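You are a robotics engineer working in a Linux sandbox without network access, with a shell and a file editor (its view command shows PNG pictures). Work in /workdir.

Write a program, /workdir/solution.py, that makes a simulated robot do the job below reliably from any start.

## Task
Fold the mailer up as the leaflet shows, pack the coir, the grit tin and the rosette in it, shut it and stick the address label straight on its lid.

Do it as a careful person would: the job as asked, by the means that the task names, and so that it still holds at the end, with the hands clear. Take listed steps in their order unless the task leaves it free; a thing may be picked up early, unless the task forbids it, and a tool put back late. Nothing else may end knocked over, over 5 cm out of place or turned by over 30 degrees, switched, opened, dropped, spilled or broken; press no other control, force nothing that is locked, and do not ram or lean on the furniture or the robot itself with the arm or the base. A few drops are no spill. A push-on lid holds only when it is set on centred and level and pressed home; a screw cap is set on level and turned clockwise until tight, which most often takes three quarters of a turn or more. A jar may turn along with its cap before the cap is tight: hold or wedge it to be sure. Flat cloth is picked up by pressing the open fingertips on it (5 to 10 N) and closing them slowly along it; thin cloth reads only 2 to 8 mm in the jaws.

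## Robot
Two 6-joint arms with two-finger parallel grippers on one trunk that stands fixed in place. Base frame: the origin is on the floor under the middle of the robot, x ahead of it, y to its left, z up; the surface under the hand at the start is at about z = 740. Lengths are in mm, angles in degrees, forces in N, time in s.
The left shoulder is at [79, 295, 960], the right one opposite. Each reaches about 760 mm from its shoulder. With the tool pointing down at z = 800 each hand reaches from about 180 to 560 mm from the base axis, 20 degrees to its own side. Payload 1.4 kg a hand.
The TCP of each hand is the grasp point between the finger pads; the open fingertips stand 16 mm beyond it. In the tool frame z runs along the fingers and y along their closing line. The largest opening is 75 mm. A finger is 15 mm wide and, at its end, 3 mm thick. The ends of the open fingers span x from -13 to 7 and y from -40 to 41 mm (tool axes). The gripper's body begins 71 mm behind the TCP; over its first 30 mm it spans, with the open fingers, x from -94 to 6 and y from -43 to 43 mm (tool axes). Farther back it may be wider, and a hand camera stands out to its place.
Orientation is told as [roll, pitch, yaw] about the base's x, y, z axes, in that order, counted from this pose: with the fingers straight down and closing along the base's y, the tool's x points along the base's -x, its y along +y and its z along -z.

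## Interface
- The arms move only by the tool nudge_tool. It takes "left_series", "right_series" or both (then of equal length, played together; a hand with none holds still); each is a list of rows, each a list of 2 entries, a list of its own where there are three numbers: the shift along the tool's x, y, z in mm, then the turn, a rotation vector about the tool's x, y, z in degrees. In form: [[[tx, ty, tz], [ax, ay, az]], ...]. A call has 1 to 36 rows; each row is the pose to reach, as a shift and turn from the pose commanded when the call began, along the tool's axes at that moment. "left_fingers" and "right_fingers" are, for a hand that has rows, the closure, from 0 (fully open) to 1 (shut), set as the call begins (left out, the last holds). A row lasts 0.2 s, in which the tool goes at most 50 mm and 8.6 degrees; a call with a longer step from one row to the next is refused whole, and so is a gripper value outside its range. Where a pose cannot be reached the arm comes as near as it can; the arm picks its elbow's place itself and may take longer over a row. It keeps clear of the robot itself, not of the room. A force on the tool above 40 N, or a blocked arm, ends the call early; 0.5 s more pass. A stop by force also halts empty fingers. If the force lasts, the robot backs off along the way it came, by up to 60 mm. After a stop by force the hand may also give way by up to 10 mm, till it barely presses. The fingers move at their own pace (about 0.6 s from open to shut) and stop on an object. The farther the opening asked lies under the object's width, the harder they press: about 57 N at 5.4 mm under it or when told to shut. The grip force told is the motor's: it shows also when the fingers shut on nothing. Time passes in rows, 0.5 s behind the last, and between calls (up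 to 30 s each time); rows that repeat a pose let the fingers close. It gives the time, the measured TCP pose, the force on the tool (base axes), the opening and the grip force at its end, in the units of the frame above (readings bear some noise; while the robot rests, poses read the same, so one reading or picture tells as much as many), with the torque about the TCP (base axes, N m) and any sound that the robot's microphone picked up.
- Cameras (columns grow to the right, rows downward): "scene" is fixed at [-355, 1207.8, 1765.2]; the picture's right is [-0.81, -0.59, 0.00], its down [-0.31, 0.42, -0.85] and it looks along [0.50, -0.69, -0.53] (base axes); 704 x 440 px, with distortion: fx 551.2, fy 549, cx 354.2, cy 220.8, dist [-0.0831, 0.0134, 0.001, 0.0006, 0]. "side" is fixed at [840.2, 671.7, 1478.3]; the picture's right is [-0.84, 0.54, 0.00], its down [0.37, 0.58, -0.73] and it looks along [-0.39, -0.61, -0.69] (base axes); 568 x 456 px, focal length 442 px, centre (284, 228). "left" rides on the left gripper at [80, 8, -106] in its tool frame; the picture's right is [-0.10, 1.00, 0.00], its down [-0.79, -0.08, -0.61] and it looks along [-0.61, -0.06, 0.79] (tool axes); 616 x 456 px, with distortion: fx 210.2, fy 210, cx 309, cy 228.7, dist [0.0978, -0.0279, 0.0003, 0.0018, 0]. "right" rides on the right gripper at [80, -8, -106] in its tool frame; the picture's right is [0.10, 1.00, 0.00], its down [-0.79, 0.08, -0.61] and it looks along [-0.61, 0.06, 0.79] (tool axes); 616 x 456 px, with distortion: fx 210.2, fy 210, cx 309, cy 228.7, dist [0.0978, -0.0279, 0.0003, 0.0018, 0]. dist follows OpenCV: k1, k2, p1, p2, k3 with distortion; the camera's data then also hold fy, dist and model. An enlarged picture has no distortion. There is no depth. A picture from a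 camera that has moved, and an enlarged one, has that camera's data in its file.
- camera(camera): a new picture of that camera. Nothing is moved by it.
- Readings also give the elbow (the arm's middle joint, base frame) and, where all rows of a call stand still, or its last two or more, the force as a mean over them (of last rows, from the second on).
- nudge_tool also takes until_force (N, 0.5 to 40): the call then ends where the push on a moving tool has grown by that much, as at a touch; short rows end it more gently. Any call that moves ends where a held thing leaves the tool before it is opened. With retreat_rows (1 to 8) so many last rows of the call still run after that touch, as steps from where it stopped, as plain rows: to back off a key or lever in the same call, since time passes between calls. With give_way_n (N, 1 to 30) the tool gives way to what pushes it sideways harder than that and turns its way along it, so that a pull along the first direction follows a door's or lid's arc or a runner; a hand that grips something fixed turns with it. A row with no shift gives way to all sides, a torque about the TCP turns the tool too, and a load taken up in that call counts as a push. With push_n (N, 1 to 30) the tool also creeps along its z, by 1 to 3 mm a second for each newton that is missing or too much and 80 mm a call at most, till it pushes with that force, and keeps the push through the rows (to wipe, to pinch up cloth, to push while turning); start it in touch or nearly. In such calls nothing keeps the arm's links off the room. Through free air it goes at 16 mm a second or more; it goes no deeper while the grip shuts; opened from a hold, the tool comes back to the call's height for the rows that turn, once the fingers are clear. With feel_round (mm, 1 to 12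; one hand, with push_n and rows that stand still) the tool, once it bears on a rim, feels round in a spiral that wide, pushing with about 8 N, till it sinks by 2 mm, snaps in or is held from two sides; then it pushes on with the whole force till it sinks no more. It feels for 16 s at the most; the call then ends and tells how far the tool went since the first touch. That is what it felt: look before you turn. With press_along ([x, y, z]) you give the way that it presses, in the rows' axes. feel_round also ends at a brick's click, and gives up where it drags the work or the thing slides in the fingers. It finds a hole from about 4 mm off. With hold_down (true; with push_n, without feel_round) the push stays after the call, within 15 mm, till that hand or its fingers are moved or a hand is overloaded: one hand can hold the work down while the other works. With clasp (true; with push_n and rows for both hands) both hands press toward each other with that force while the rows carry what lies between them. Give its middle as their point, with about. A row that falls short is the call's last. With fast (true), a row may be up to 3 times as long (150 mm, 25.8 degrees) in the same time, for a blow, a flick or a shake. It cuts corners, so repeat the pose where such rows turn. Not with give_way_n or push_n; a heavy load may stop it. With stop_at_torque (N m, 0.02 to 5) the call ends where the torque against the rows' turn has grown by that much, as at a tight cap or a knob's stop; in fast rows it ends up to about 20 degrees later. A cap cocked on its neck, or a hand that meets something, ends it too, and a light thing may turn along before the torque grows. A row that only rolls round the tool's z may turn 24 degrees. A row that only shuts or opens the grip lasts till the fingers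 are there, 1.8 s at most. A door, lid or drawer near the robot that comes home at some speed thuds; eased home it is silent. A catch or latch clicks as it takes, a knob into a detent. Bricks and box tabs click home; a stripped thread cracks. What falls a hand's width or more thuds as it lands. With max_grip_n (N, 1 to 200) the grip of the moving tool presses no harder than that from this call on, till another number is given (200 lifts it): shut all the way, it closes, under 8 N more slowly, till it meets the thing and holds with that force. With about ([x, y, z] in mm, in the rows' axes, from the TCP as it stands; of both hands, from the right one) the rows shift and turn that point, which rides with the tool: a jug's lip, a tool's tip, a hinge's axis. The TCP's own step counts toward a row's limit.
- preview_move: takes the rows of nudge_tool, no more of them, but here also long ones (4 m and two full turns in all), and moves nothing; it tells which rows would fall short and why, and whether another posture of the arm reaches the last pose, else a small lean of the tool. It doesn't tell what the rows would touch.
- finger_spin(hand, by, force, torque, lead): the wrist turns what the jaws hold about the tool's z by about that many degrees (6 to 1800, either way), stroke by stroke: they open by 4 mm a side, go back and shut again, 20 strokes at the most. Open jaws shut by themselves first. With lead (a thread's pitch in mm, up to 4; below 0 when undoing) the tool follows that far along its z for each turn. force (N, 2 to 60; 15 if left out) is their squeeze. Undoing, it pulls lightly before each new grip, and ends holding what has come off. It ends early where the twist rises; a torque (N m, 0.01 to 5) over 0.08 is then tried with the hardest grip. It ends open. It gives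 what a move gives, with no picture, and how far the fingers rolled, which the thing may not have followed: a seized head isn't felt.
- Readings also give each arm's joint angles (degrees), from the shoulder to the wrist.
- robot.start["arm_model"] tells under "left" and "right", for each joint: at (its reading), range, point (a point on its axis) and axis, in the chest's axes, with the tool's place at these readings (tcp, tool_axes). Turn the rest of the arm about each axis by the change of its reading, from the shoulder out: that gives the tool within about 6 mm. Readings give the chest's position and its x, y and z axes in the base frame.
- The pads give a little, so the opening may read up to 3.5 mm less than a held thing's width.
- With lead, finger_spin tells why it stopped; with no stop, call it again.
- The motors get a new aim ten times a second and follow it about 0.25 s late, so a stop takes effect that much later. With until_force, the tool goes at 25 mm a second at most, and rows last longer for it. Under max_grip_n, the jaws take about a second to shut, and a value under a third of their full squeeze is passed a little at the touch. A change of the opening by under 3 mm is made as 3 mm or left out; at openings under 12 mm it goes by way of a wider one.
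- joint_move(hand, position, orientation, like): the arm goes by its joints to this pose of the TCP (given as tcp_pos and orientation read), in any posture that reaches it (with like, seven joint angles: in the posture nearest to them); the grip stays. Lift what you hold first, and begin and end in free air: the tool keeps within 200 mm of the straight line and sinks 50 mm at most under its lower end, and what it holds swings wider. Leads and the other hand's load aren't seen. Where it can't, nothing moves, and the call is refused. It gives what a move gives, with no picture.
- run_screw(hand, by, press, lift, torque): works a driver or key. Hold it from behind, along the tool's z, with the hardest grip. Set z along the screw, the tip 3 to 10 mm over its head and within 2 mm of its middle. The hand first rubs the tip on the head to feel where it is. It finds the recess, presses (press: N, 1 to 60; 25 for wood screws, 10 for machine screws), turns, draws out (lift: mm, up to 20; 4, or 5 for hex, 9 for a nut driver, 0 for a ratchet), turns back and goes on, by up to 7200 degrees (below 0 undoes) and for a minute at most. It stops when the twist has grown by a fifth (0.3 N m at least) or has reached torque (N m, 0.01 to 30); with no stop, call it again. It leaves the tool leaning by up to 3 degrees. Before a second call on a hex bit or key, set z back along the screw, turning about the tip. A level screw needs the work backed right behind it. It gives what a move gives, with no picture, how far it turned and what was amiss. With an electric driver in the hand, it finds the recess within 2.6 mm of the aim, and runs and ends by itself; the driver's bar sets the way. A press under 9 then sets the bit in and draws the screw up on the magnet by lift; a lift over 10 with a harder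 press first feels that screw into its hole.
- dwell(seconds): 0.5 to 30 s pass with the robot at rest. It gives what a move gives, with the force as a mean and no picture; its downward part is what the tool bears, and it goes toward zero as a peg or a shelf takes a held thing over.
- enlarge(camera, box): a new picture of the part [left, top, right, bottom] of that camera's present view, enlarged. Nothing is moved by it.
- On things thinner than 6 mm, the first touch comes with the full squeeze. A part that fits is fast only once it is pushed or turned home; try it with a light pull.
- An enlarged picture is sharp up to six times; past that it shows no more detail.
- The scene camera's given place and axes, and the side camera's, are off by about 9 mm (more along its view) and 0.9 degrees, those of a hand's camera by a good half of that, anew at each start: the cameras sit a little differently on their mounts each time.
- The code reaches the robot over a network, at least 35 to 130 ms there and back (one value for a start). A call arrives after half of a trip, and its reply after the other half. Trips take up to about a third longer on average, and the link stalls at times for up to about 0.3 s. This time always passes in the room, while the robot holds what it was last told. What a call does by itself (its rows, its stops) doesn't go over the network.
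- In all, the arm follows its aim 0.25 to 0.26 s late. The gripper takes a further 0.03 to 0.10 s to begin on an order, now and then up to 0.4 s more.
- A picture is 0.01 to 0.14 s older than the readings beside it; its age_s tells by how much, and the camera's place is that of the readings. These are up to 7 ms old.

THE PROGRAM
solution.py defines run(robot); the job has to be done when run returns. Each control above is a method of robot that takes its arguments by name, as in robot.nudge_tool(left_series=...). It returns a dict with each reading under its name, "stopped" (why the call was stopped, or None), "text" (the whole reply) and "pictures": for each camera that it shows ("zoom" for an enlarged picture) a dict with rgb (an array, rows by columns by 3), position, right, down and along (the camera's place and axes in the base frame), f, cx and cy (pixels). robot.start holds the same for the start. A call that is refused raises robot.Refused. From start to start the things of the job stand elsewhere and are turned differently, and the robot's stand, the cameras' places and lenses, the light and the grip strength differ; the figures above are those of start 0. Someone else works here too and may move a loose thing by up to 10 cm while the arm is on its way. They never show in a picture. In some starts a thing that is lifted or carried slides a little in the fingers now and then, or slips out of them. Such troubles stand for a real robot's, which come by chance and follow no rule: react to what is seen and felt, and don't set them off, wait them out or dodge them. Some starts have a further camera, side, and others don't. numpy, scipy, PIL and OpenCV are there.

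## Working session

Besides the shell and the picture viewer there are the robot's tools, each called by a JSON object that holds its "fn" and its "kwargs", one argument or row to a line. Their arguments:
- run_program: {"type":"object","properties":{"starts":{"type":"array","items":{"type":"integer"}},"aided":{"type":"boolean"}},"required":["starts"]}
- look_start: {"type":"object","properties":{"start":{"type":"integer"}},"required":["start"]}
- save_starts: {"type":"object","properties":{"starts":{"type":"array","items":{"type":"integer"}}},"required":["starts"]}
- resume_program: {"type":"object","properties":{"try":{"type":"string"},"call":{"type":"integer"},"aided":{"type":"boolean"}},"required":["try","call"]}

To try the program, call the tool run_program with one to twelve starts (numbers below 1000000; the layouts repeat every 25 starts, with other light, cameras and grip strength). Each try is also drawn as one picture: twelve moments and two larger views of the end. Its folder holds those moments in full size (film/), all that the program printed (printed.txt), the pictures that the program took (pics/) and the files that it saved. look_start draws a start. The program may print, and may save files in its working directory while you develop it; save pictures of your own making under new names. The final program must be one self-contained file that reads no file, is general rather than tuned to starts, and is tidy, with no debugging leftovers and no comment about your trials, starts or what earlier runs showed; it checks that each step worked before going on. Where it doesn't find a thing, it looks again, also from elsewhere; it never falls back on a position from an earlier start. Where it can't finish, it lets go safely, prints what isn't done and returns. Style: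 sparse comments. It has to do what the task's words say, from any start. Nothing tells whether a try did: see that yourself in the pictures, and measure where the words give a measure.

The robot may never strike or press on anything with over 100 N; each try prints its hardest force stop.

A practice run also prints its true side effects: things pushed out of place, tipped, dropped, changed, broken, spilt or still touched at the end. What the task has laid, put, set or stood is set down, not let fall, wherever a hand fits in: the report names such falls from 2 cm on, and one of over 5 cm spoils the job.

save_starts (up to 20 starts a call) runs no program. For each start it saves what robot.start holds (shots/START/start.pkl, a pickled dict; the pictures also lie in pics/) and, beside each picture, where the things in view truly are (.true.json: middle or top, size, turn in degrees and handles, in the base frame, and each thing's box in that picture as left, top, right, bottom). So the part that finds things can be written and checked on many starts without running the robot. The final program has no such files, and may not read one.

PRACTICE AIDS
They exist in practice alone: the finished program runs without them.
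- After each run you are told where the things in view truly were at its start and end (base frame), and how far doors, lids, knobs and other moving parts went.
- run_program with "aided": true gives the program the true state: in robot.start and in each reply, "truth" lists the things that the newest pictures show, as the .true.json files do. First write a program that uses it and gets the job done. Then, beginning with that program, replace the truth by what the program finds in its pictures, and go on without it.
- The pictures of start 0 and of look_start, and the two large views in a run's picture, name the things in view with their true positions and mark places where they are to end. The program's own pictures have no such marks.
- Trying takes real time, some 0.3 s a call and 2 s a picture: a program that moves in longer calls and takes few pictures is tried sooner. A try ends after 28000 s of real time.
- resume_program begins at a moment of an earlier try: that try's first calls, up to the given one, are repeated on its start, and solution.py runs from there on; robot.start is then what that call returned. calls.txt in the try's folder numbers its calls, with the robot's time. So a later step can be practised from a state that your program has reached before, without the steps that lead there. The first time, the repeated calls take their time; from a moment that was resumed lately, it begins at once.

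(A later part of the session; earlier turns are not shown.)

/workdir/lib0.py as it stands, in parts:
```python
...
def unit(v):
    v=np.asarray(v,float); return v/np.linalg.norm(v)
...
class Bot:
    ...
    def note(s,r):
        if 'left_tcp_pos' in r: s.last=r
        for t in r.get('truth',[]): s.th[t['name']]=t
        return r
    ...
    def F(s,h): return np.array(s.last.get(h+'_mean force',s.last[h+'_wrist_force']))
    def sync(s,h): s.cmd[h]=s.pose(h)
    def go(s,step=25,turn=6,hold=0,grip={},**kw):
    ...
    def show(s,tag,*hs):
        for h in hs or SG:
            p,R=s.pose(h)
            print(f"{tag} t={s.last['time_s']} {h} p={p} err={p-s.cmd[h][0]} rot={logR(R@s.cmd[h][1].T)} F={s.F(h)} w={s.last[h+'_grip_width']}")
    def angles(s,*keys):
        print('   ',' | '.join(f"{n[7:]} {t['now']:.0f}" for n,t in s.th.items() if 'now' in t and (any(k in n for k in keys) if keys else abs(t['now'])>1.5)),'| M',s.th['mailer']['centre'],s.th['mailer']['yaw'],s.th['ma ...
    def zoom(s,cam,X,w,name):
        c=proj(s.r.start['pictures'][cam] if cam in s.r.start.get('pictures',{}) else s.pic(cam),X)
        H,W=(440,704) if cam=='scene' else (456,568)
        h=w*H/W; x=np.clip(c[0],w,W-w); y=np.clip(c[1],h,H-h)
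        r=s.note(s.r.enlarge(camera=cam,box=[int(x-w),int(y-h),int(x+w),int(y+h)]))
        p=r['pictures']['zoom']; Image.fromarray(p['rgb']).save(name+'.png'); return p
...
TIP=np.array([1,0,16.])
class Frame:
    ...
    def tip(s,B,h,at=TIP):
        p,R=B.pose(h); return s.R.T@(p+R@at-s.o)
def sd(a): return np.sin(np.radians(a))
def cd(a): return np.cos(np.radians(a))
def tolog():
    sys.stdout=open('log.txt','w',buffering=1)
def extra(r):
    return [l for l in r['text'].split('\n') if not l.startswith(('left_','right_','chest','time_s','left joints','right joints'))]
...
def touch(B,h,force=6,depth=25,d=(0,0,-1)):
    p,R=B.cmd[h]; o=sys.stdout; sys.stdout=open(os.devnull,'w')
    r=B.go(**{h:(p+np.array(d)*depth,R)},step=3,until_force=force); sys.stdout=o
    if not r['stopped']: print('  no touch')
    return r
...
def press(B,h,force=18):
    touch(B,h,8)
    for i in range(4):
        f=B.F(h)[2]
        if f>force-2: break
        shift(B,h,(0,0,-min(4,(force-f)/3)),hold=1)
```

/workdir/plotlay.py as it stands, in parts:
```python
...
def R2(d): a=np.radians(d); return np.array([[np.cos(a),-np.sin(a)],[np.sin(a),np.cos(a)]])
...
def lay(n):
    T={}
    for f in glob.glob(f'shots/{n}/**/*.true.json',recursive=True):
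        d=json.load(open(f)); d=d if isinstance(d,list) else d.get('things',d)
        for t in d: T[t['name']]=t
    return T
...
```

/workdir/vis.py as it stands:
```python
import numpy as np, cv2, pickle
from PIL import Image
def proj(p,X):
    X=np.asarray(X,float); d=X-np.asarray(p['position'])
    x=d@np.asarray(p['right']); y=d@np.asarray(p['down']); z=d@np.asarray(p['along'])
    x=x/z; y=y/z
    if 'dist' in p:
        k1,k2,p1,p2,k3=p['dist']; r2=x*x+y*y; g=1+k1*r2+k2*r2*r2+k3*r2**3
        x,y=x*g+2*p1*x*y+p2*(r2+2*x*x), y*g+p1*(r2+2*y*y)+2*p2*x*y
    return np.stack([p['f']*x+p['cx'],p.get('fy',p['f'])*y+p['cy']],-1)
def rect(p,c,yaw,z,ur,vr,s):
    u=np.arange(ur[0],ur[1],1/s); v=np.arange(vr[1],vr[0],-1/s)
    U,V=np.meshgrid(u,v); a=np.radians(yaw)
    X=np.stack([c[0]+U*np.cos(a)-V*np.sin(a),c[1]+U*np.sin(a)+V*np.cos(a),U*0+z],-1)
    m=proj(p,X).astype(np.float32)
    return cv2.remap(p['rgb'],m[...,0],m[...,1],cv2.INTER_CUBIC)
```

View /workdir/v/b.png

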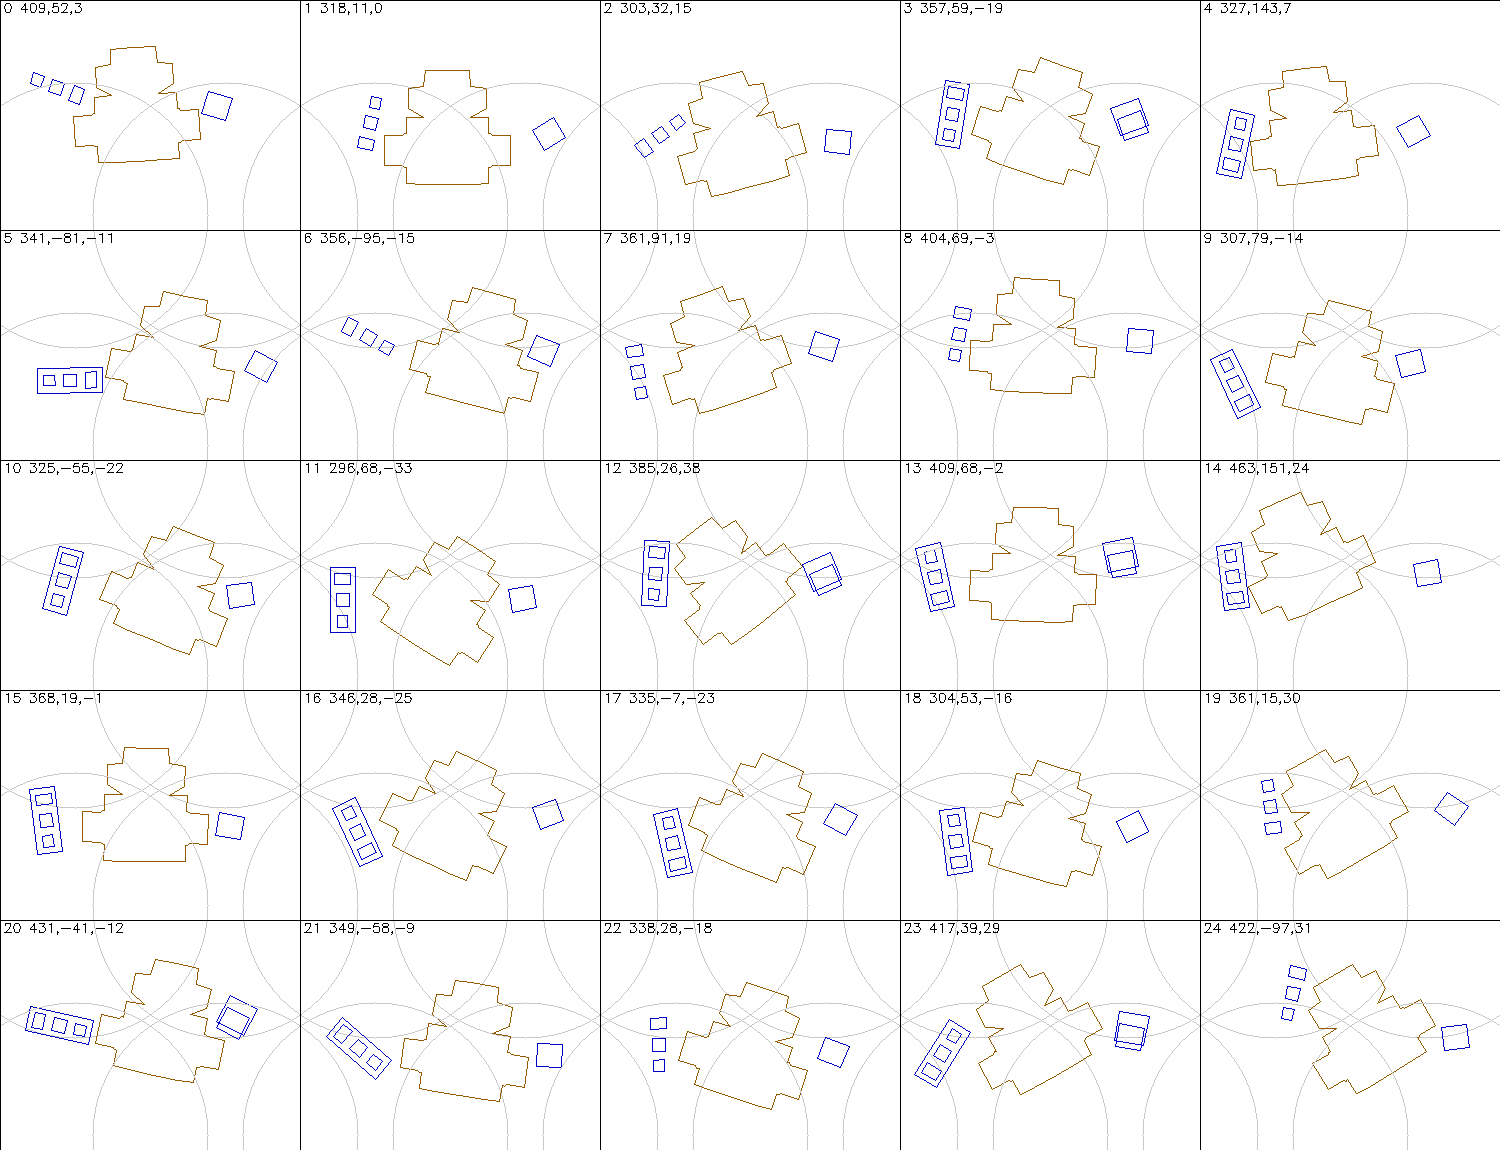

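```bash
cd /workdir; cat > t1.py <<'E'
import pickle,numpy as np,cv2
from vis import proj
from PIL import Image
ims=[]
for n in (0,15,3,9):
  S=pickle.load(open(f'shots/{n}/start.pkl','rb'))
  for c in ('scene','side'):
    p=S['pictures'][c]; im=cv2.resize(p['rgb'],None,fx=2,fy=2,interpolation=cv2.INTER_CUBIC)
    if c=='side' and n!=0 and n!=15: continue
    x0,x1,y0,y1,z0,z1=-140,150,-400,400,800,850
    P=np.array([[x,y,z] for x in(x0,x1) for y in(y0,y1) for z in(z0,z1)])
    q=proj(p,P)*2
    for i in range(8):
      for j in range(i):
        if bin(i^j).count('1')==1: cv2.line(im,tuple(q[i].astype(int).tolist()),tuple(q[j].astype(int).tolist()),(255,0,0),1)
    ims.append(cv2.resize(im,(800,int(800*im.shape[0]/im.shape[1])))[:520])
W=np.zeros((520*3,1600,3),np.uint8)
for i,m in enumerate(ims): W[(i//2)*520:(i//2)*520+m.shape[0],(i%2)*800:(i%2)*800+800]=m
Image.fromarray(W[:1040]).save('v/a.png')
E
python3 t1.py
```

```text
(no output)
```

View /workdir/v/a.png

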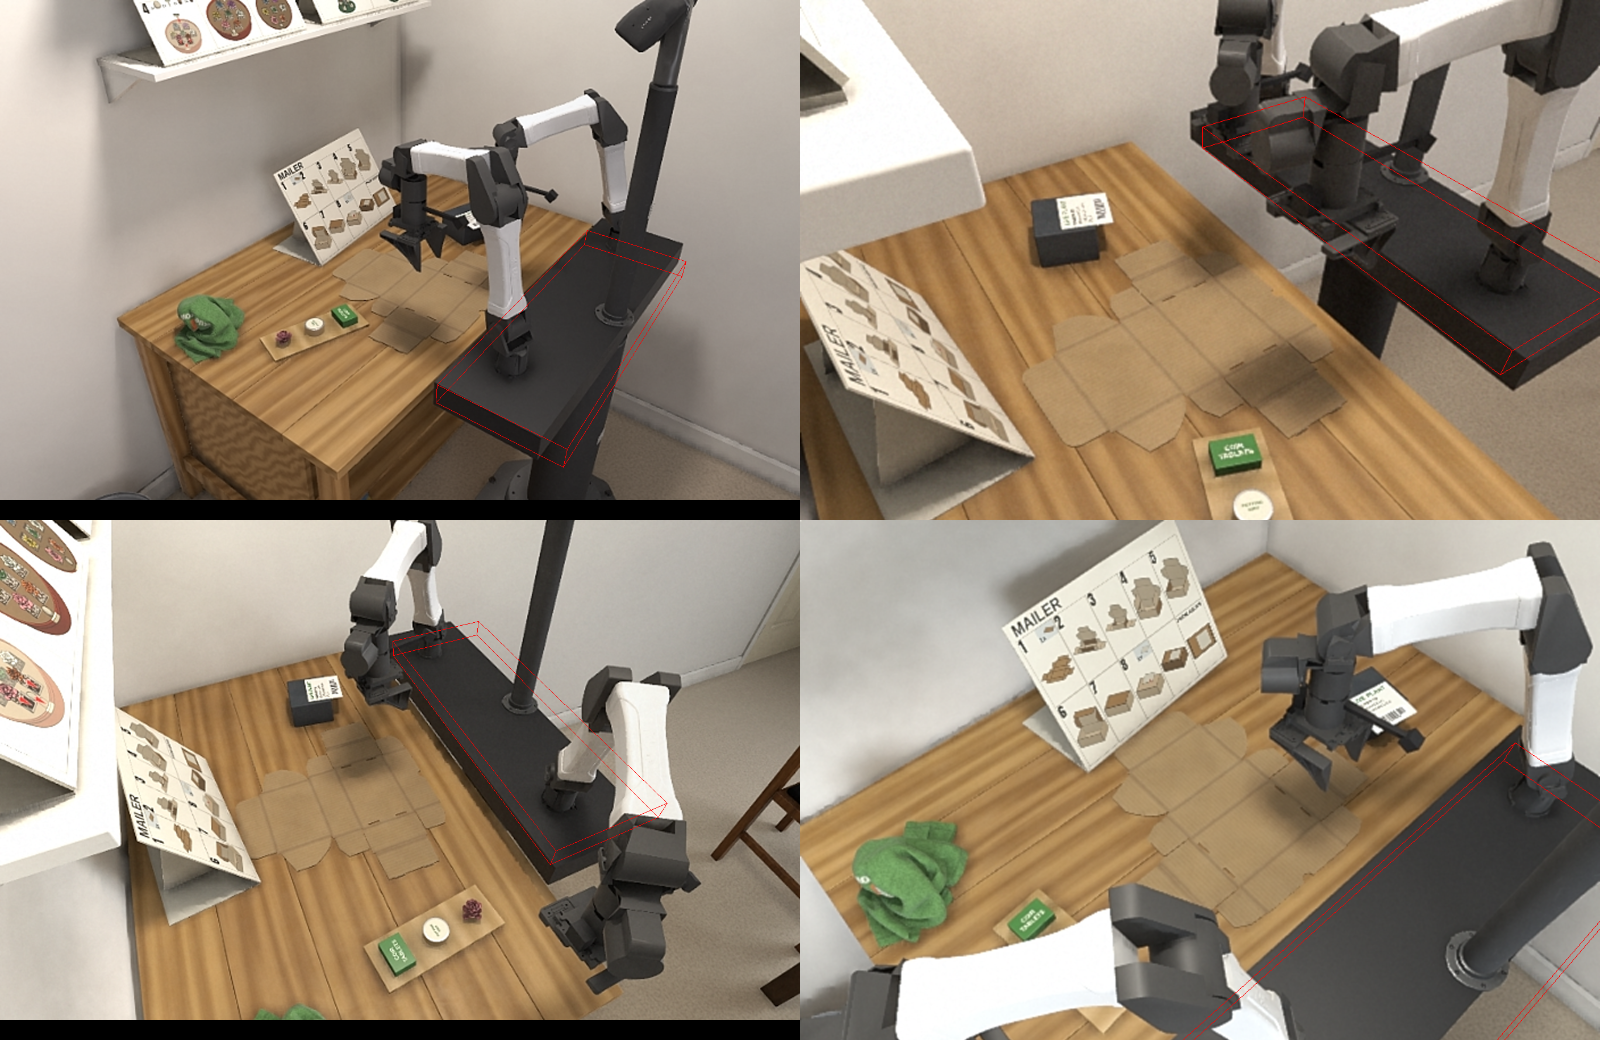

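```bash
cd /workdir; cat > t1.py <<'E'
import pickle,numpy as np,cv2
from vis import proj,rect
from PIL import Image
s=.28; ims=[]
for n in range(25):
  S=pickle.load(open(f'shots/{n}/start.pkl','rb'))
  best=min(('scene','side'),key=lambda c: S['pictures'][c]['position'][0]+(0 if S['pictures'][c]['position'][0]<700 else 1000))
  im=rect(S['pictures'][best],[0,0],-90,740,(-600,550),(100,1000),s).copy()
  for x in (700,800): cv2.line(im,(0,int((1000-x)*s)),(im.shape[1],int((1000-x)*s)),(255,0,0),1)
  cv2.putText(im,str(n),(3,15),0,.6,(255,255,0),2); ims.append(im)
Image.fromarray(np.vstack([np.hstack(ims[i*5:i*5+5]) for i in range(5)])).save('v/a.png')
E
python3 t1.py
```

```text
(no output)
```

View /workdir/v/a.png

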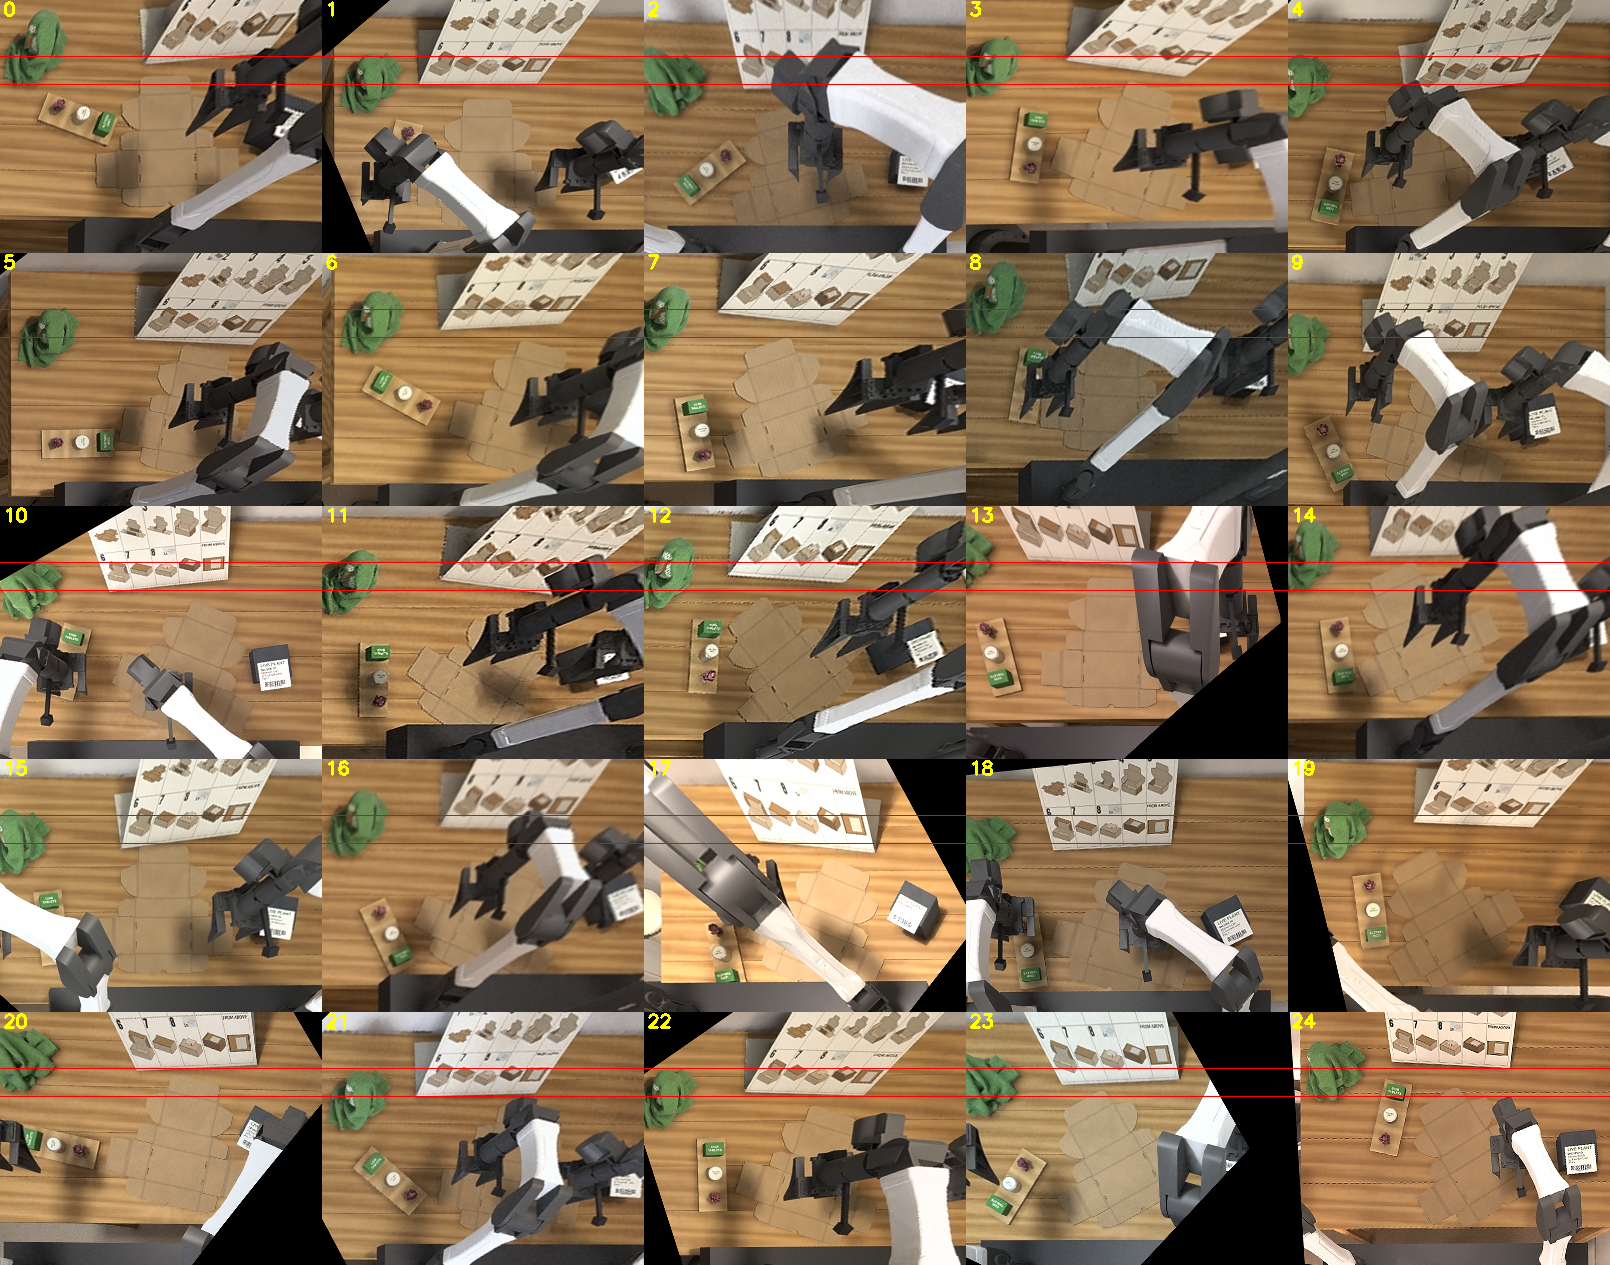

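```bash
cd /workdir; cat > solution.py <<'E'
import sys; sys.path.insert(0,'/workdir')
from lib0 import *
def run(robot):
    tolog()
    B=Bot(robot); M=Frame(B); lx=(-1,0,0)
    def P(way,th=12): return {h:[M((-98,s*b,z),(0,-s*sd(th),-cd(th)),lx,TIP) for b,z in way] for h,s in [('left',1)]}
    fw=lambda: B.th['mailer left front ear']['now']
    Q=lambda way: P(way,20)
    B.go(right=[M((-98,-170,60),(0,sd(20),-cd(20))),M((-40,-100,40),(0,sd(20),-cd(20))),M((-55,-60,12),(0,sd(20),-cd(20)))],grip={'right':1},hold=1)
    press(B,'right',25); B.show('hold','right')
    B.go(**Q([(178,20),(178,3)]),grip={'left':1},hold=2)
    A=lambda t,r=50: (100+r*cd(t)+4*sd(t),3+r*sd(t)-4*cd(t))
    B.go(**Q([(152,3),(148,12),(143,22)]),step=8,hold=1); print(M.tip(B,'left'),B.F('left'),fw())
    def bend(top,wait=0):
        way=[A(t) for t in range(40,top+1,10)]+[A(top)]
        B.go(**Q(way),step=12,hold=2); print(top,M.tip(B,'left'),B.F('left'),fw(),end=' ')
        if wait: B.note(robot.dwell(seconds=wait)); print('waited',fw(),end=' ')
        B.go(**Q(way[::-1]+[(160,10)]),step=15,hold=1); print('free',fw())
    bend(90); bend(90); bend(90); bend(90,25); bend(130)
    for t in (50,30):
        B.go(**Q([(180,20),(180,80),(85,80),(85,45)]),hold=1)
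        B.go(**Q([(100+50*cd(k)-9*sd(k),3+50*sd(k)+9*cd(k)) for k in range(90,t-1,-10)]),step=10,hold=2); print('rev',fw(),end=' ')
        B.go(**Q([(85,45),(85,80),(180,80),(175,10)]),hold=1); print('free',fw())
        bend(80); bend(100); bend(130)
    B.angles()
E
```

```text
(no output)
```

{"fn": "resume_program", "kwargs": {
  "try": "021_start15",
  "call": 10,
  "aided": true
}}

```text
start 15: the program ran to its end; ended at 140 s after 37 calls; force stops 0; side effects: parcel is still touched; picture: runs/026_start15/film.png
truly, at the start (base frame, mm): mailer middle [368.0, 19.0, 741.0], turned -91.0 degrees; coir middle [482.0, 425.0, 760.0], turned -83.0 degrees; mailer inside top [372.0, 19.0, 743.0], turned -91.0 degrees; grit tin middle [398.0, 415.0, 760.0], turned -83.0 degrees; rosette middle [315.0, 407.0, 766.0], turned -83.0 degrees; address label middle [375.0, -320.0, 815.0], turned -100.0 degrees; mailer right front ear middle [269.0, -109.0, 741.0], turned to -0.0 degrees (shut 90.0, open 0.0); mailer front wall middle [269.0, 20.0, 741.0], turned to 0.0 degrees (shut 90.0, open 0.0); mailer right outer wall middle [366.0, -119.0, 741.0], turned to 0.0 degrees (shut 90.0, open 0.0); mailer right wall top middle [365.0, -157.0, 741.0], turned to 0.0 degrees (shut 90.0, open 0.0); mailer right inner wall middle [365.0, -194.0, 741.0], turned to 0.0 degrees (shut 90.0, open 0.0); mailer left front ear middle [272.0, 149.0, 741.0], turned to -0.0 degrees (shut 90.0, open 0.0); mailer right back ear middle [463.0, -111.0, 741.0], turned to 0.0 degrees (shut 90.0, open 0.0); mailer back wall middle [466.0, 18.0, 741.0], turned to -0.0 degrees (shut 90.0, open 0.0); mailer left outer wall middle [369.0, 157.0, 741.0], turned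 to 0.0 degrees (shut 90.0, open 0.0); goods board middle [398.0, 415.0, 744.0], turned -83.0 degrees
truly, at the end (base frame, mm): mailer middle [362.0, 21.0, 741.0], turned -91.0 degrees; coir middle [482.0, 425.0, 760.0], turned -83.0 degrees; mailer inside top [366.0, 21.0, 743.0], turned -91.0 degrees; grit tin middle [398.0, 415.0, 760.0], turned -83.0 degrees; rosette middle [315.0, 407.0, 766.0], turned -83.0 degrees; address label middle [375.0, -320.0, 815.0], turned -100.0 degrees; mailer left front ear middle [266.0, 130.0, 769.0], turned to 74.3 degrees (shut 90.0, open 0.0); mailer right front ear middle [263.0, -105.0, 747.0], turned to 12.0 degrees (shut 90.0, open 0.0); mailer right outer wall middle [360.0, -117.0, 742.0], turned to 0.0 degrees (shut 90.0, open 0.0); mailer front wall middle [264.0, 23.0, 741.0], turned to 0.0 degrees (shut 90.0, open 0.0); mailer left wall top middle [364.0, 197.0, 742.0], turned to -0.0 degrees (shut 90.0, open 0.0); mailer left outer wall middle [364.0, 159.0, 742.0], turned to 0.0 degrees (shut 90.0, open 0.0); mailer left inner wall middle [365.0, 234.0, 742.0], turned to -0.0 degrees (shut 90.0, open 0.0); mailer right wall top middle [360.0, -155.0, 742.0], turned to -0.0 degrees (shut 90.0, open 0.0); mailer right inner wall middle [359.0, -192.0, 742.0], turned to -0.0 degrees (shut 90.0, open 0.0); mailer right back ear middle [457.0, -109.0, 741.0], turned to 0.0 degrees (shut 90.0, open 0.0)
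truly, parts that move: mailer right front ear turns from 90 (shut) to 0 (open) degrees: -0 at the start, -0 to 12 on the way, 12 at the end; mailer front wall turns from 90 (shut) to 0 (open) degrees: 0 at the start, 0 to 0 on the way, 0 at the end; mailer right outer wall turns from 90 (shut) to 0 (open) degrees: 0 at the start, 0 to 0 on the way, 0 at the end; mailer right wall top turns from 90 (shut) to 0 (open) degrees: 0 at the start, 0 to 0 on the way, -0 at the end; mailer right inner wall turns from 90 (shut) to 0 (open) degrees: 0 at the start, 0 to 0 on the way, -0 at the end; mailer left front ear turns from 90 (shut) to 0 (open) degrees: -0 at the start, -0 to 130.1 on the way, 74.3 at the end; mailer right back ear turns from 90 (shut) to 0 (open) degrees: 0 at the start, 0 to 0 on the way, 0 at the end; mailer back wall turns from 90 (shut) to 0 (open) degrees: -0 at the start, -0 to -0 on the way, -0 at the end
```

```bash
cd /workdir; cat $(ls -d runs/* | tail -1)/log.txt
```

```text
hold t=28.6 right p=[306.5 -45.2 758.2] err=[-1.  -0.7  8.6] rot=[ 0.5  0.9 -0.2] F=[ 0.6 -8.4 25.1] w=0.0
[-100.7  156.6   17.3] [ 0.  8. -2.] 25.9
90 [-97.8 107.3  51.5] [-2.4  2.3 -0.9] 88.9 free 45.1
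90 [-97.2 104.4  52.4] [-2.6  2.5 -0.6] 92.5 free 49.1
90 [-96.3 105.3  51.5] [-1.8  2.  -1.3] 91.7 free 50.7
90 [-97.9 104.3  53.2] [-2.2  2.2 -0.8] 93.2 waited 94.5 free 54.8
130 [-102.2   74.1   44.1] [-3.6  3.7  1.8] 128.0 free 67.3
rev 62.9 free 62.9
80 [-97.9 112.7  50.2] [ 0.6  0.7 -3.5] 86.3 free 67.3
100 [-99.   95.5  53.7] [-3.9  2.6  1. ] 104.4 free 67.3
130 [-101.9   72.8   43.7] [-3.4  3.   1.6] 129.9 free 71.9
rev 45.6 free 56.6
80 [-98.7 111.5  50.1] [ 0.2  0.9 -3.3] 88.7 free 71.9
100 [-99.2  94.3  53. ] [-3.5  2.8  1.1] 106.8 free 71.9
130 [-102.2   73.2   44.2] [-3.6  3.4  1.7] 130.1 free 74.3
    right front ear 12 | left front ear 74 | M [362.0, 21.0, 741.0] -91.0 0
```

```bash
cd /workdir; cat > t1.py <<'E'
import pickle,numpy as np,cv2,json,glob
from vis import proj,rect
from PIL import Image
from plotlay import lay,R2
seen={}
for n in range(25):
    T=lay(n); m=T['mailer']; R=R2(m['yaw']+90)
    for k,t in T.items():
        if k.startswith('mailer') or 'goal' in k:
            c=t.get('centre',t.get('top'))
            seen.setdefault(k,[]).append(np.r_[(np.array(c[:2])-m['centre'][:2])@R,t.get('size',[0,0,0]),(np.array(t['pivot'][:2])-m['centre'][:2])@R if 'pivot' in t else [0,0],t['pivot'][2] if 'pivot' in t else 0])
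np.set_printoptions(precision=1,suppress=True,linewidth=150)
for k,v in sorted(seen.items()): print(k,len(v),np.mean(v,0),np.std(v,0).max().round(1))
T=lay(15)
for k in ('mailer','mailer front wall','address label','coir','rosette','grit tin','mailer inside'): print(T[k])
P=pickle.load(open('runs/005_start1/pics.pkl','rb')); print(type(P),len(P))
E
python3 t1.py
```

```text
mailer 25 [  0.   0. 206. 128.   3.   0.   0.   0.] 0.0
mailer back wall 17 [ 98.5  -0.    0.    0.    0.   63.8   0.  741. ] 0.7
mailer front wall 21 [-98.3  -0.2   0.    0.    0.  -64.    0.  741. ] 0.6
mailer inside 25 [  3.9   0.1 162.  101.    0.    0.    0. ] 0.4
mailer left back ear 4 [ 96.7 129.3   0.    0.    0.   98.8 100.8 741. ] 0.5
mailer left front ear 22 [-97.5 128.6   0.    0.    0.  -99.5  99.8 741. ] 0.8
mailer left inner wall 17 [ -0.4 213.2   0.    0.    0.   -0.3 179.3 741. ] 1.1
mailer left lid wing 2 [195.2 118.6   0.    0.    0.  193.   92.5 741. ] 0.9
mailer left outer wall 20 [ -0.3 138.    0.    0.    0.   -0.2 103.2 741. ] 0.7
mailer left wall top 19 [ -0.1 175.9   0.    0.    0.   -0.1 172.3 741. ] 0.9
mailer right back ear 15 [  97.2 -128.6    0.     0.     0.    99.3  -99.8  741. ] 0.8
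mailer right front ear 24 [ -97.1 -129.     0.     0.     0.   -99.1  -99.9  741. ] 0.9
mailer right inner wall 21 [   0.2 -213.     0.     0.     0.    -0.  -179.   741. ] 1.2
mailer right outer wall 22 [   0.2 -137.9    0.     0.     0.    -0.  -103.2  741. ] 0.9
mailer right wall top 23 [   0.2 -175.8    0.     0.     0.     0.1 -172.3  741. ] 1.0
{'name': 'mailer', 'centre': [368.0, 19.0, 741.0], 'size': [206.0, 128.0, 3.0], 'yaw': -91.0, 'tilt': 0, 'foot_top_z': [740.0, 743.0], 'box': [-25, 198, 53, 261]}
{'name': 'mailer front wall', 'centre': [269.0, 20.0, 741.0], 'moves': 'turns', 'axis': [0.01, 1.0, 0.0], 'pivot': [304.0, 20.0, 741.0], 'now': 0.0, 'shut_open': [90.0, 0.0], 'box': [-25, 191, -15, 200]}
{'name': 'address label', 'centre': [375.0, -320.0, 815.0], 'size': [100.0, 92.0, 0.0], 'yaw': -100.0, 'tilt': 0, 'foot_top_z': [814.0, 816.0]}
{'name': 'coir', 'centre': [482.0, 425.0, 760.0], 'size': [64.0, 44.0, 22.0], 'yaw': -83.0, 'tilt': 0, 'foot_top_z': [749.0, 771.0]}
{'name': 'rosette', 'centre': [315.0, 407.0, 766.0], 'size': [43.0, 46.0, 33.0], 'yaw': -83.0, 'tilt': 0, 'foot_top_z': [749.0, 782.0], 'box': [150, 186, 184, 212]}
{'name': 'grit tin', 'centre': [398.0, 415.0, 760.0], 'size': [51.0, 51.0, 23.0], 'yaw': -83.0, 'tilt': 0, 'foot_top_z': [749.0, 772.0], 'box': [182, 222, 216, 250]}
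{'name': 'mailer inside', 'top': [372.0, 19.0, 743.0], 'size': [162.0, 101.0], 'yaw': -91.0}
<class 'dict'> 9
```

```bash
cd /workdir; cat > t1.py <<'E'
import pickle,numpy as np,cv2
from vis import proj,rect
from PIL import Image
P=pickle.load(open('runs/005_start1/pics.pkl','rb'))
for k,p in P.items(): print(k,p['rgb'].shape,p['f'],p['position'])
s=2.5; acc=0;W=0
for k,p in P.items():
    im=rect(p,[318,11],-90,743,(-280,280),(-170,350),s).astype(float)
    q=dict(p); h,w=p['rgb'].shape[:2]; y,x=np.mgrid[:h,:w]; q['rgb']=(np.minimum(np.minimum(x,w-1-x),np.minimum(y,h-1-y))*p['f']**2).astype(np.float32)
    m=np.clip(rect(q,[318,11],-90,743,(-280,280),(-170,350),s),0,None)[...,None]**2
    acc=acc+im*m; W=W+m
im=(acc/(W+1e-9)).clip(0,255).astype(np.uint8); Image.fromarray(im).save('v/a.png'); Image.fromarray(im).save('v/blank_top.png')
E
python3 t1.py
```

```text
z0 (442, 704, 3) 996.7 [ 628.   585.2 1629.6]
z1 (442, 704, 3) 2529.0 [ 628.   585.2 1629.6]
z2 (442, 704, 3) 2554.3 [ 628.   585.2 1629.6]
z3 (442, 704, 3) 2499.2 [ 628.   585.2 1629.6]
z4 (442, 704, 3) 2530.8 [ 628.   585.2 1629.6]
z5 (442, 704, 3) 2519.3 [ 628.   585.2 1629.6]
z6 (442, 704, 3) 2545.4 [ 628.   585.2 1629.6]
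z7 (442, 704, 3) 2552.9 [ 628.   585.2 1629.6]
z8 (442, 704, 3) 2545.4 [ 628.   585.2 1629.6]
```

View /workdir/v/a.png

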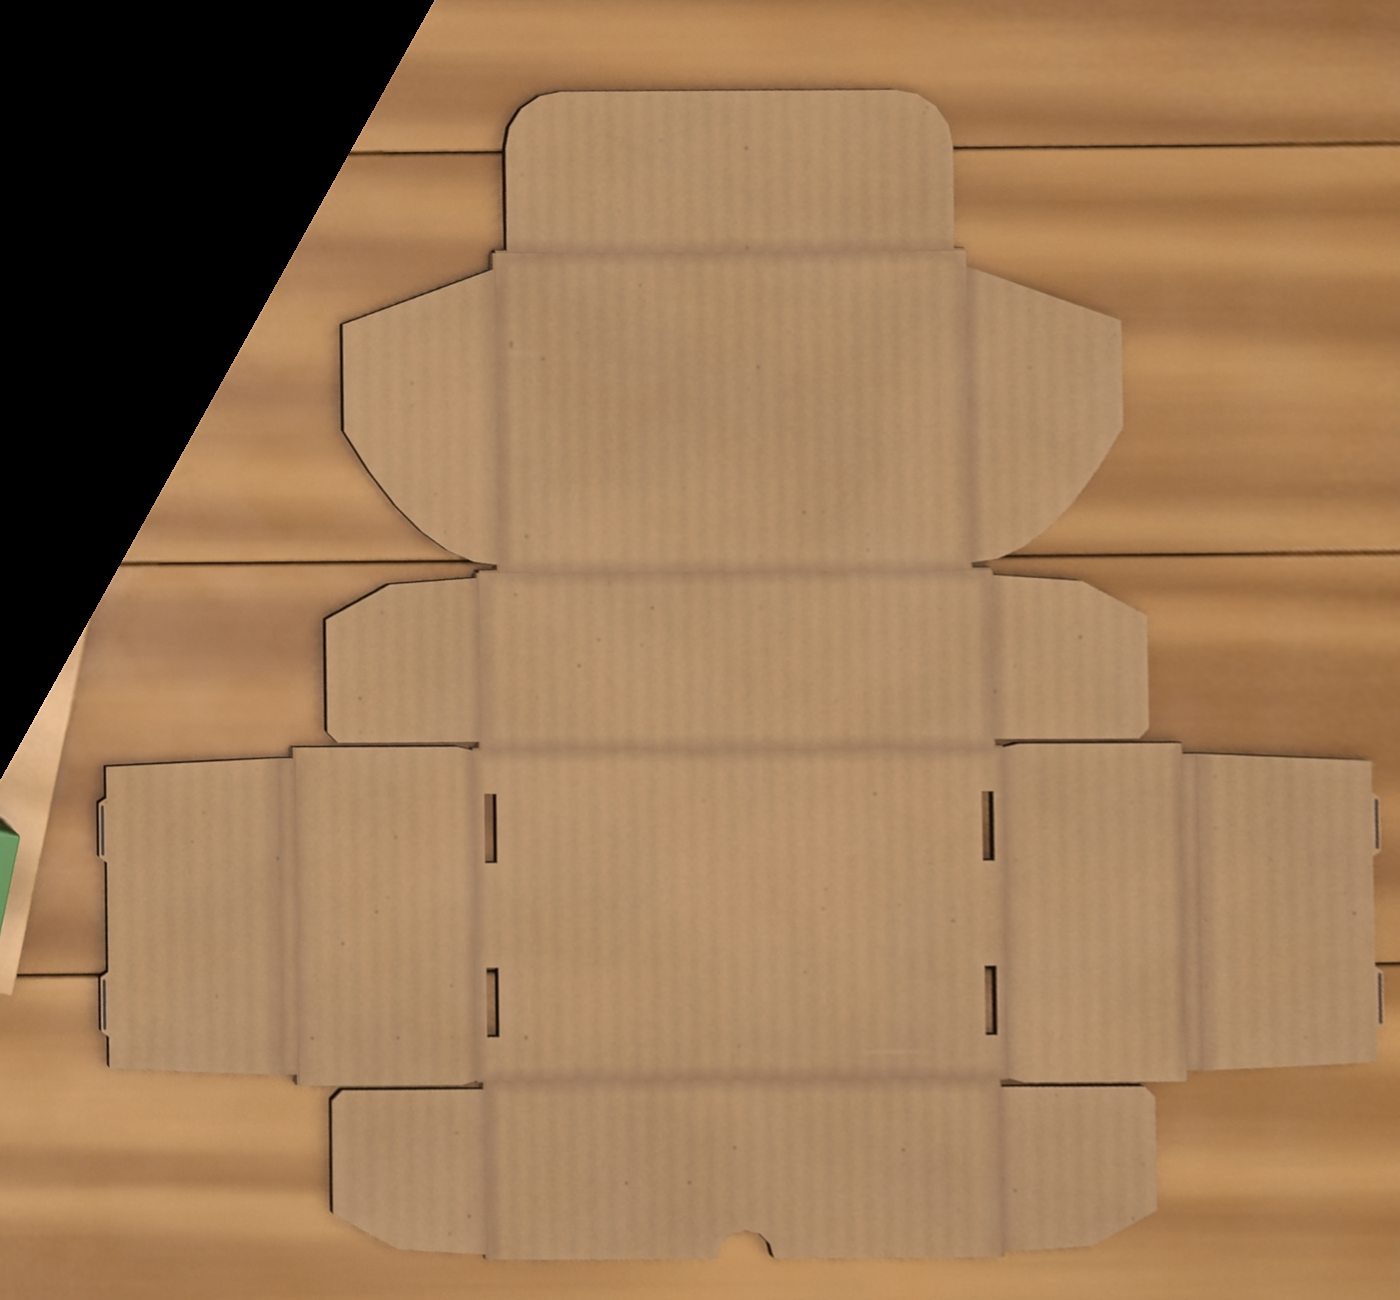

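```bash
cd /workdir; cat >> lib0.py <<'E'
def lean(ta=0,tb=0):
    "tool z for a hand leaning ta deg away from the robot and tb deg to the left"
    return -unit([np.tan(np.radians(ta)),np.tan(np.radians(tb)),1])
def ang(B,*names): return [B.th['mailer '+n]['now'] if 'mailer '+n in B.th else None for n in names]
def mpose(B,M):
    m=B.th['mailer']; return np.r_[M.R.T@(np.array(m['centre'])-M.o),m['yaw']+90-np.degrees(np.arctan2(M.R[1,0],M.R[0,0])),m['tilt']]
E
cat > solution.py <<'E'
import sys; sys.path.insert(0,'/workdir')
from lib0 import *
def run(robot):
    tolog()
    B=Bot(robot); M=Frame(B)
    st=lambda tag,at=TIP: print(tag,M.tip(B,'left',at),B.F('left'),'R',M.tip(B,'right'),B.F('right'),ang(B,'left lid wing','lid','back wall','left back ear'),mpose(B,M))
    zA=lean(-25,-20); zB=lean(-20,10); PAD=np.array([7,37.5,16.])
    L=lambda b,z: M((207,b,z),zB,at=PAD)
    B.go(left=[L(166,100),L(166,14)],right=[M((207,-60,100),zA),M((207,-60,14),zA)],grip={'left':0,'right':1},hold=1)
    press(B,'right',25); touch(B,'left',5); st('down',PAD); z0=M.tip(B,'left',PAD)[2]
    B.go(left=L(166,z0+1),hold=1)
    B.go(left=L(126,z0+.3),step=10,hold=1); st('pre',PAD)
    B.go(left=[L(126,z0+6),L(124,z0+14),L(121,z0+22),L(118,z0+28)],step=10,hold=1); st('up',PAD)
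    B.zoom('scene',M((190,100,10))[0],120,'a0')
    B.go(left=L(170,z0+25),step=10,hold=1); st('free',PAD)
E
```

```text
(no output)
```

{"fn": "run_program", "kwargs": {
  "starts": [15],
  "aided": true
}}

```text
start 15: the program ran to its end; ended at 22 s after 12 calls; force stops 0; side effects: parcel lid is still touched; picture: runs/027_start15/film.png
truly, at the start (base frame, mm): mailer middle [368.0, 19.0, 741.0], turned -91.0 degrees; coir middle [482.0, 425.0, 760.0], turned -83.0 degrees; mailer inside top [372.0, 19.0, 743.0], turned -91.0 degrees; grit tin middle [398.0, 415.0, 760.0], turned -83.0 degrees; rosette middle [315.0, 407.0, 766.0], turned -83.0 degrees; address label middle [375.0, -320.0, 815.0], turned -100.0 degrees; mailer right front ear middle [269.0, -109.0, 741.0], turned to -0.0 degrees (shut 90.0, open 0.0); mailer front wall middle [269.0, 20.0, 741.0], turned to 0.0 degrees (shut 90.0, open 0.0); mailer right outer wall middle [366.0, -119.0, 741.0], turned to 0.0 degrees (shut 90.0, open 0.0); mailer right wall top middle [365.0, -157.0, 741.0], turned to 0.0 degrees (shut 90.0, open 0.0); mailer right inner wall middle [365.0, -194.0, 741.0], turned to 0.0 degrees (shut 90.0, open 0.0); mailer left front ear middle [272.0, 149.0, 741.0], turned to -0.0 degrees (shut 90.0, open 0.0); mailer right back ear middle [463.0, -111.0, 741.0], turned to 0.0 degrees (shut 90.0, open 0.0); mailer back wall middle [466.0, 18.0, 741.0], turned to -0.0 degrees (shut 90.0, open 0.0); mailer left outer wall middle [369.0, 157.0, 741.0], turned to 0.0 degrees (shut 90.0, open 0.0); goods board middle [398.0, 415.0, 744.0], turned -83.0 degrees
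truly, at the end (base frame, mm): mailer middle [368.0, 18.0, 742.0], turned -91.0 degrees; coir middle [482.0, 425.0, 760.0], turned -83.0 degrees; mailer inside top [372.0, 18.0, 743.0], turned -91.0 degrees; grit tin middle [398.0, 415.0, 760.0], turned -83.0 degrees; rosette middle [315.0, 407.0, 766.0], turned -83.0 degrees; address label middle [375.0, -320.0, 815.0], turned -100.0 degrees; mailer right lid wing middle [563.0, -102.0, 742.0], turned to 0.1 degrees (shut 90.0, open 0.0); mailer left lid wing middle [565.0, 134.0, 742.0], turned to 0.2 degrees (shut 90.0, open 0.0); mailer lid middle [564.0, 16.0, 741.0], turned to 0.0 degrees (shut 90.0, open 0.0); mailer left back ear middle [467.0, 146.0, 742.0], turned to -0.0 degrees (shut 90.0, open 0.0); mailer tuck flap middle [657.0, 15.0, 742.0], turned to 0.1 degrees (shut 90.0, open 0.0); mailer right back ear middle [464.0, -112.0, 742.0], turned to 0.1 degrees (shut 90.0, open 0.0); mailer back wall middle [467.0, 17.0, 742.0], turned to -0.0 degrees (shut 90.0, open 0.0); mailer left outer wall middle [369.0, 156.0, 742.0], turned to -0.0 degrees (shut 90.0, open 0.0); mailer right outer wall middle [367.0, -120.0, 742.0], turned to 0.0 degrees (shut 90.0, open 0.0); mailer left wall top middle [370.0, 194.0, 742.0], turned to -0.0 degrees (shut 90.0, open 0.0)
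truly, parts that move: mailer right front ear turns from 90 (shut) to 0 (open) degrees: -0 at the start, -0 to -0 on the way, -0 at the end; mailer front wall turns from 90 (shut) to 0 (open) degrees: 0 at the start, 0 to 0 on the way, 0 at the end; mailer right outer wall turns from 90 (shut) to 0 (open) degrees: 0 at the start, 0 to 0 on the way, 0 at the end; mailer right wall top turns from 90 (shut) to 0 (open) degrees: 0 at the start, 0 to 0 on the way, -0 at the end; mailer right inner wall turns from 90 (shut) to 0 (open) degrees: 0 at the start, 0 to 0 on the way, 0 at the end; mailer left front ear turns from 90 (shut) to 0 (open) degrees: -0 at the start, -0 to -0 on the way, -0 at the end; mailer right back ear turns from 90 (shut) to 0 (open) degrees: 0 at the start, 0 to 0.1 on the way, 0.1 at the end; mailer back wall turns from 90 (shut) to 0 (open) degrees: -0 at the start, -0 to -0 on the way, -0 at the end
```

```bash
cd /workdir; cat $(ls -d runs/* | tail -1)/log.txt; tail -3 $(ls -d runs/* | tail -1)/calls.txt
```

```text
down [204.6 165.4  -2. ] [-11.4   2.2   1.6] R [206.5 -59.3  12.7] [-2.8 -2.1  5.6] [0.0, 0.0, -0.0, 0.0] [0. 0. 2. 0. 0.]
pre [210.  148.   -0.6] [-12.6  10.5   1.4] R [206.9 -59.7  12.8] [-1.7 -2.7  4.8] [0.5, 0.0, -0.0, -0.0] [ 0. -1.  2.  0.  0.]
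up [209.  119.8  21.7] [-1.2 -0.5 -3.6] R [206.9 -59.7  12.8] [-1.7 -2.3  5.3] [0.2, 0.0, -0.0, -0.0] [ 0. -1.  2.  0.  0.]
free [203.9 171.8  19.2] [ 8.  -2.2 -1.6] R [206.9 -59.7  12.9] [-1.1 -2.   4.9] [0.2, 0.0, -0.0, -0.0] [ 0. -1.  2.  0.  0.]
10 19.5 s nudge_tool
11 19.6 s enlarge
12 21.8 s nudge_tool
```

```bash
cd /workdir; cat >> lib0.py <<'E'
def pin(B,h,force=20,d=(0,0,-1),rows=8):
    R=B.cmd[h][1]
    r=B.note(B.r.nudge_tool(**{h+'_series':[[[0,0,0],[0,0,0]]]*rows},push_n=force,press_along=(R.T@unit(d)).round(4).tolist(),hold_down=True))
    B.sync(h); return r
E
cat > solution.py <<'E'
import sys; sys.path.insert(0,'/workdir')
from lib0 import *
def run(robot):
    tolog()
    B=Bot(robot); M=Frame(B)
    zA=lean(-25,-20); PAD=np.array([7,37.5,16.])
    B.go(left=[M((207,166,100),lean(-20,10),at=PAD)],right=[M((207,-60,100),zA),M((207,-60,20),zA)],grip={'left':0,'right':1},hold=1)
    r=pin(B,'right',25); print(extra(r),M.tip(B,'right'),B.F('right'))
    for tb in (10,4,20):
      for dz in (-3,0,1.5):
        zB=lean(-20,tb); L=lambda b,z: M((207,b,z),zB,at=PAD)
        B.go(left=[L(166,15)],hold=1)
        touch(B,'left',5); z0=M.tip(B,'left',PAD)[2]; f0=B.F('left')
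        B.go(left=L(126,z0+dz),step=10,hold=1); o=f"{tb} {dz} z0={z0:.1f} {f0} pre {M.tip(B,'left',PAD)} {B.F('left')}"
        for up in (4,8):
            B.go(left=L(126,z0+up),step=10,hold=1); o+=f" | {M.tip(B,'left',PAD)[1:]} {ang(B,'left lid wing')}"
        print(o,mpose(B,M))
        B.go(left=L(166,15),step=15)
    print(M.tip(B,'right'),B.F('right'))
E
```

```text
(no output)
```

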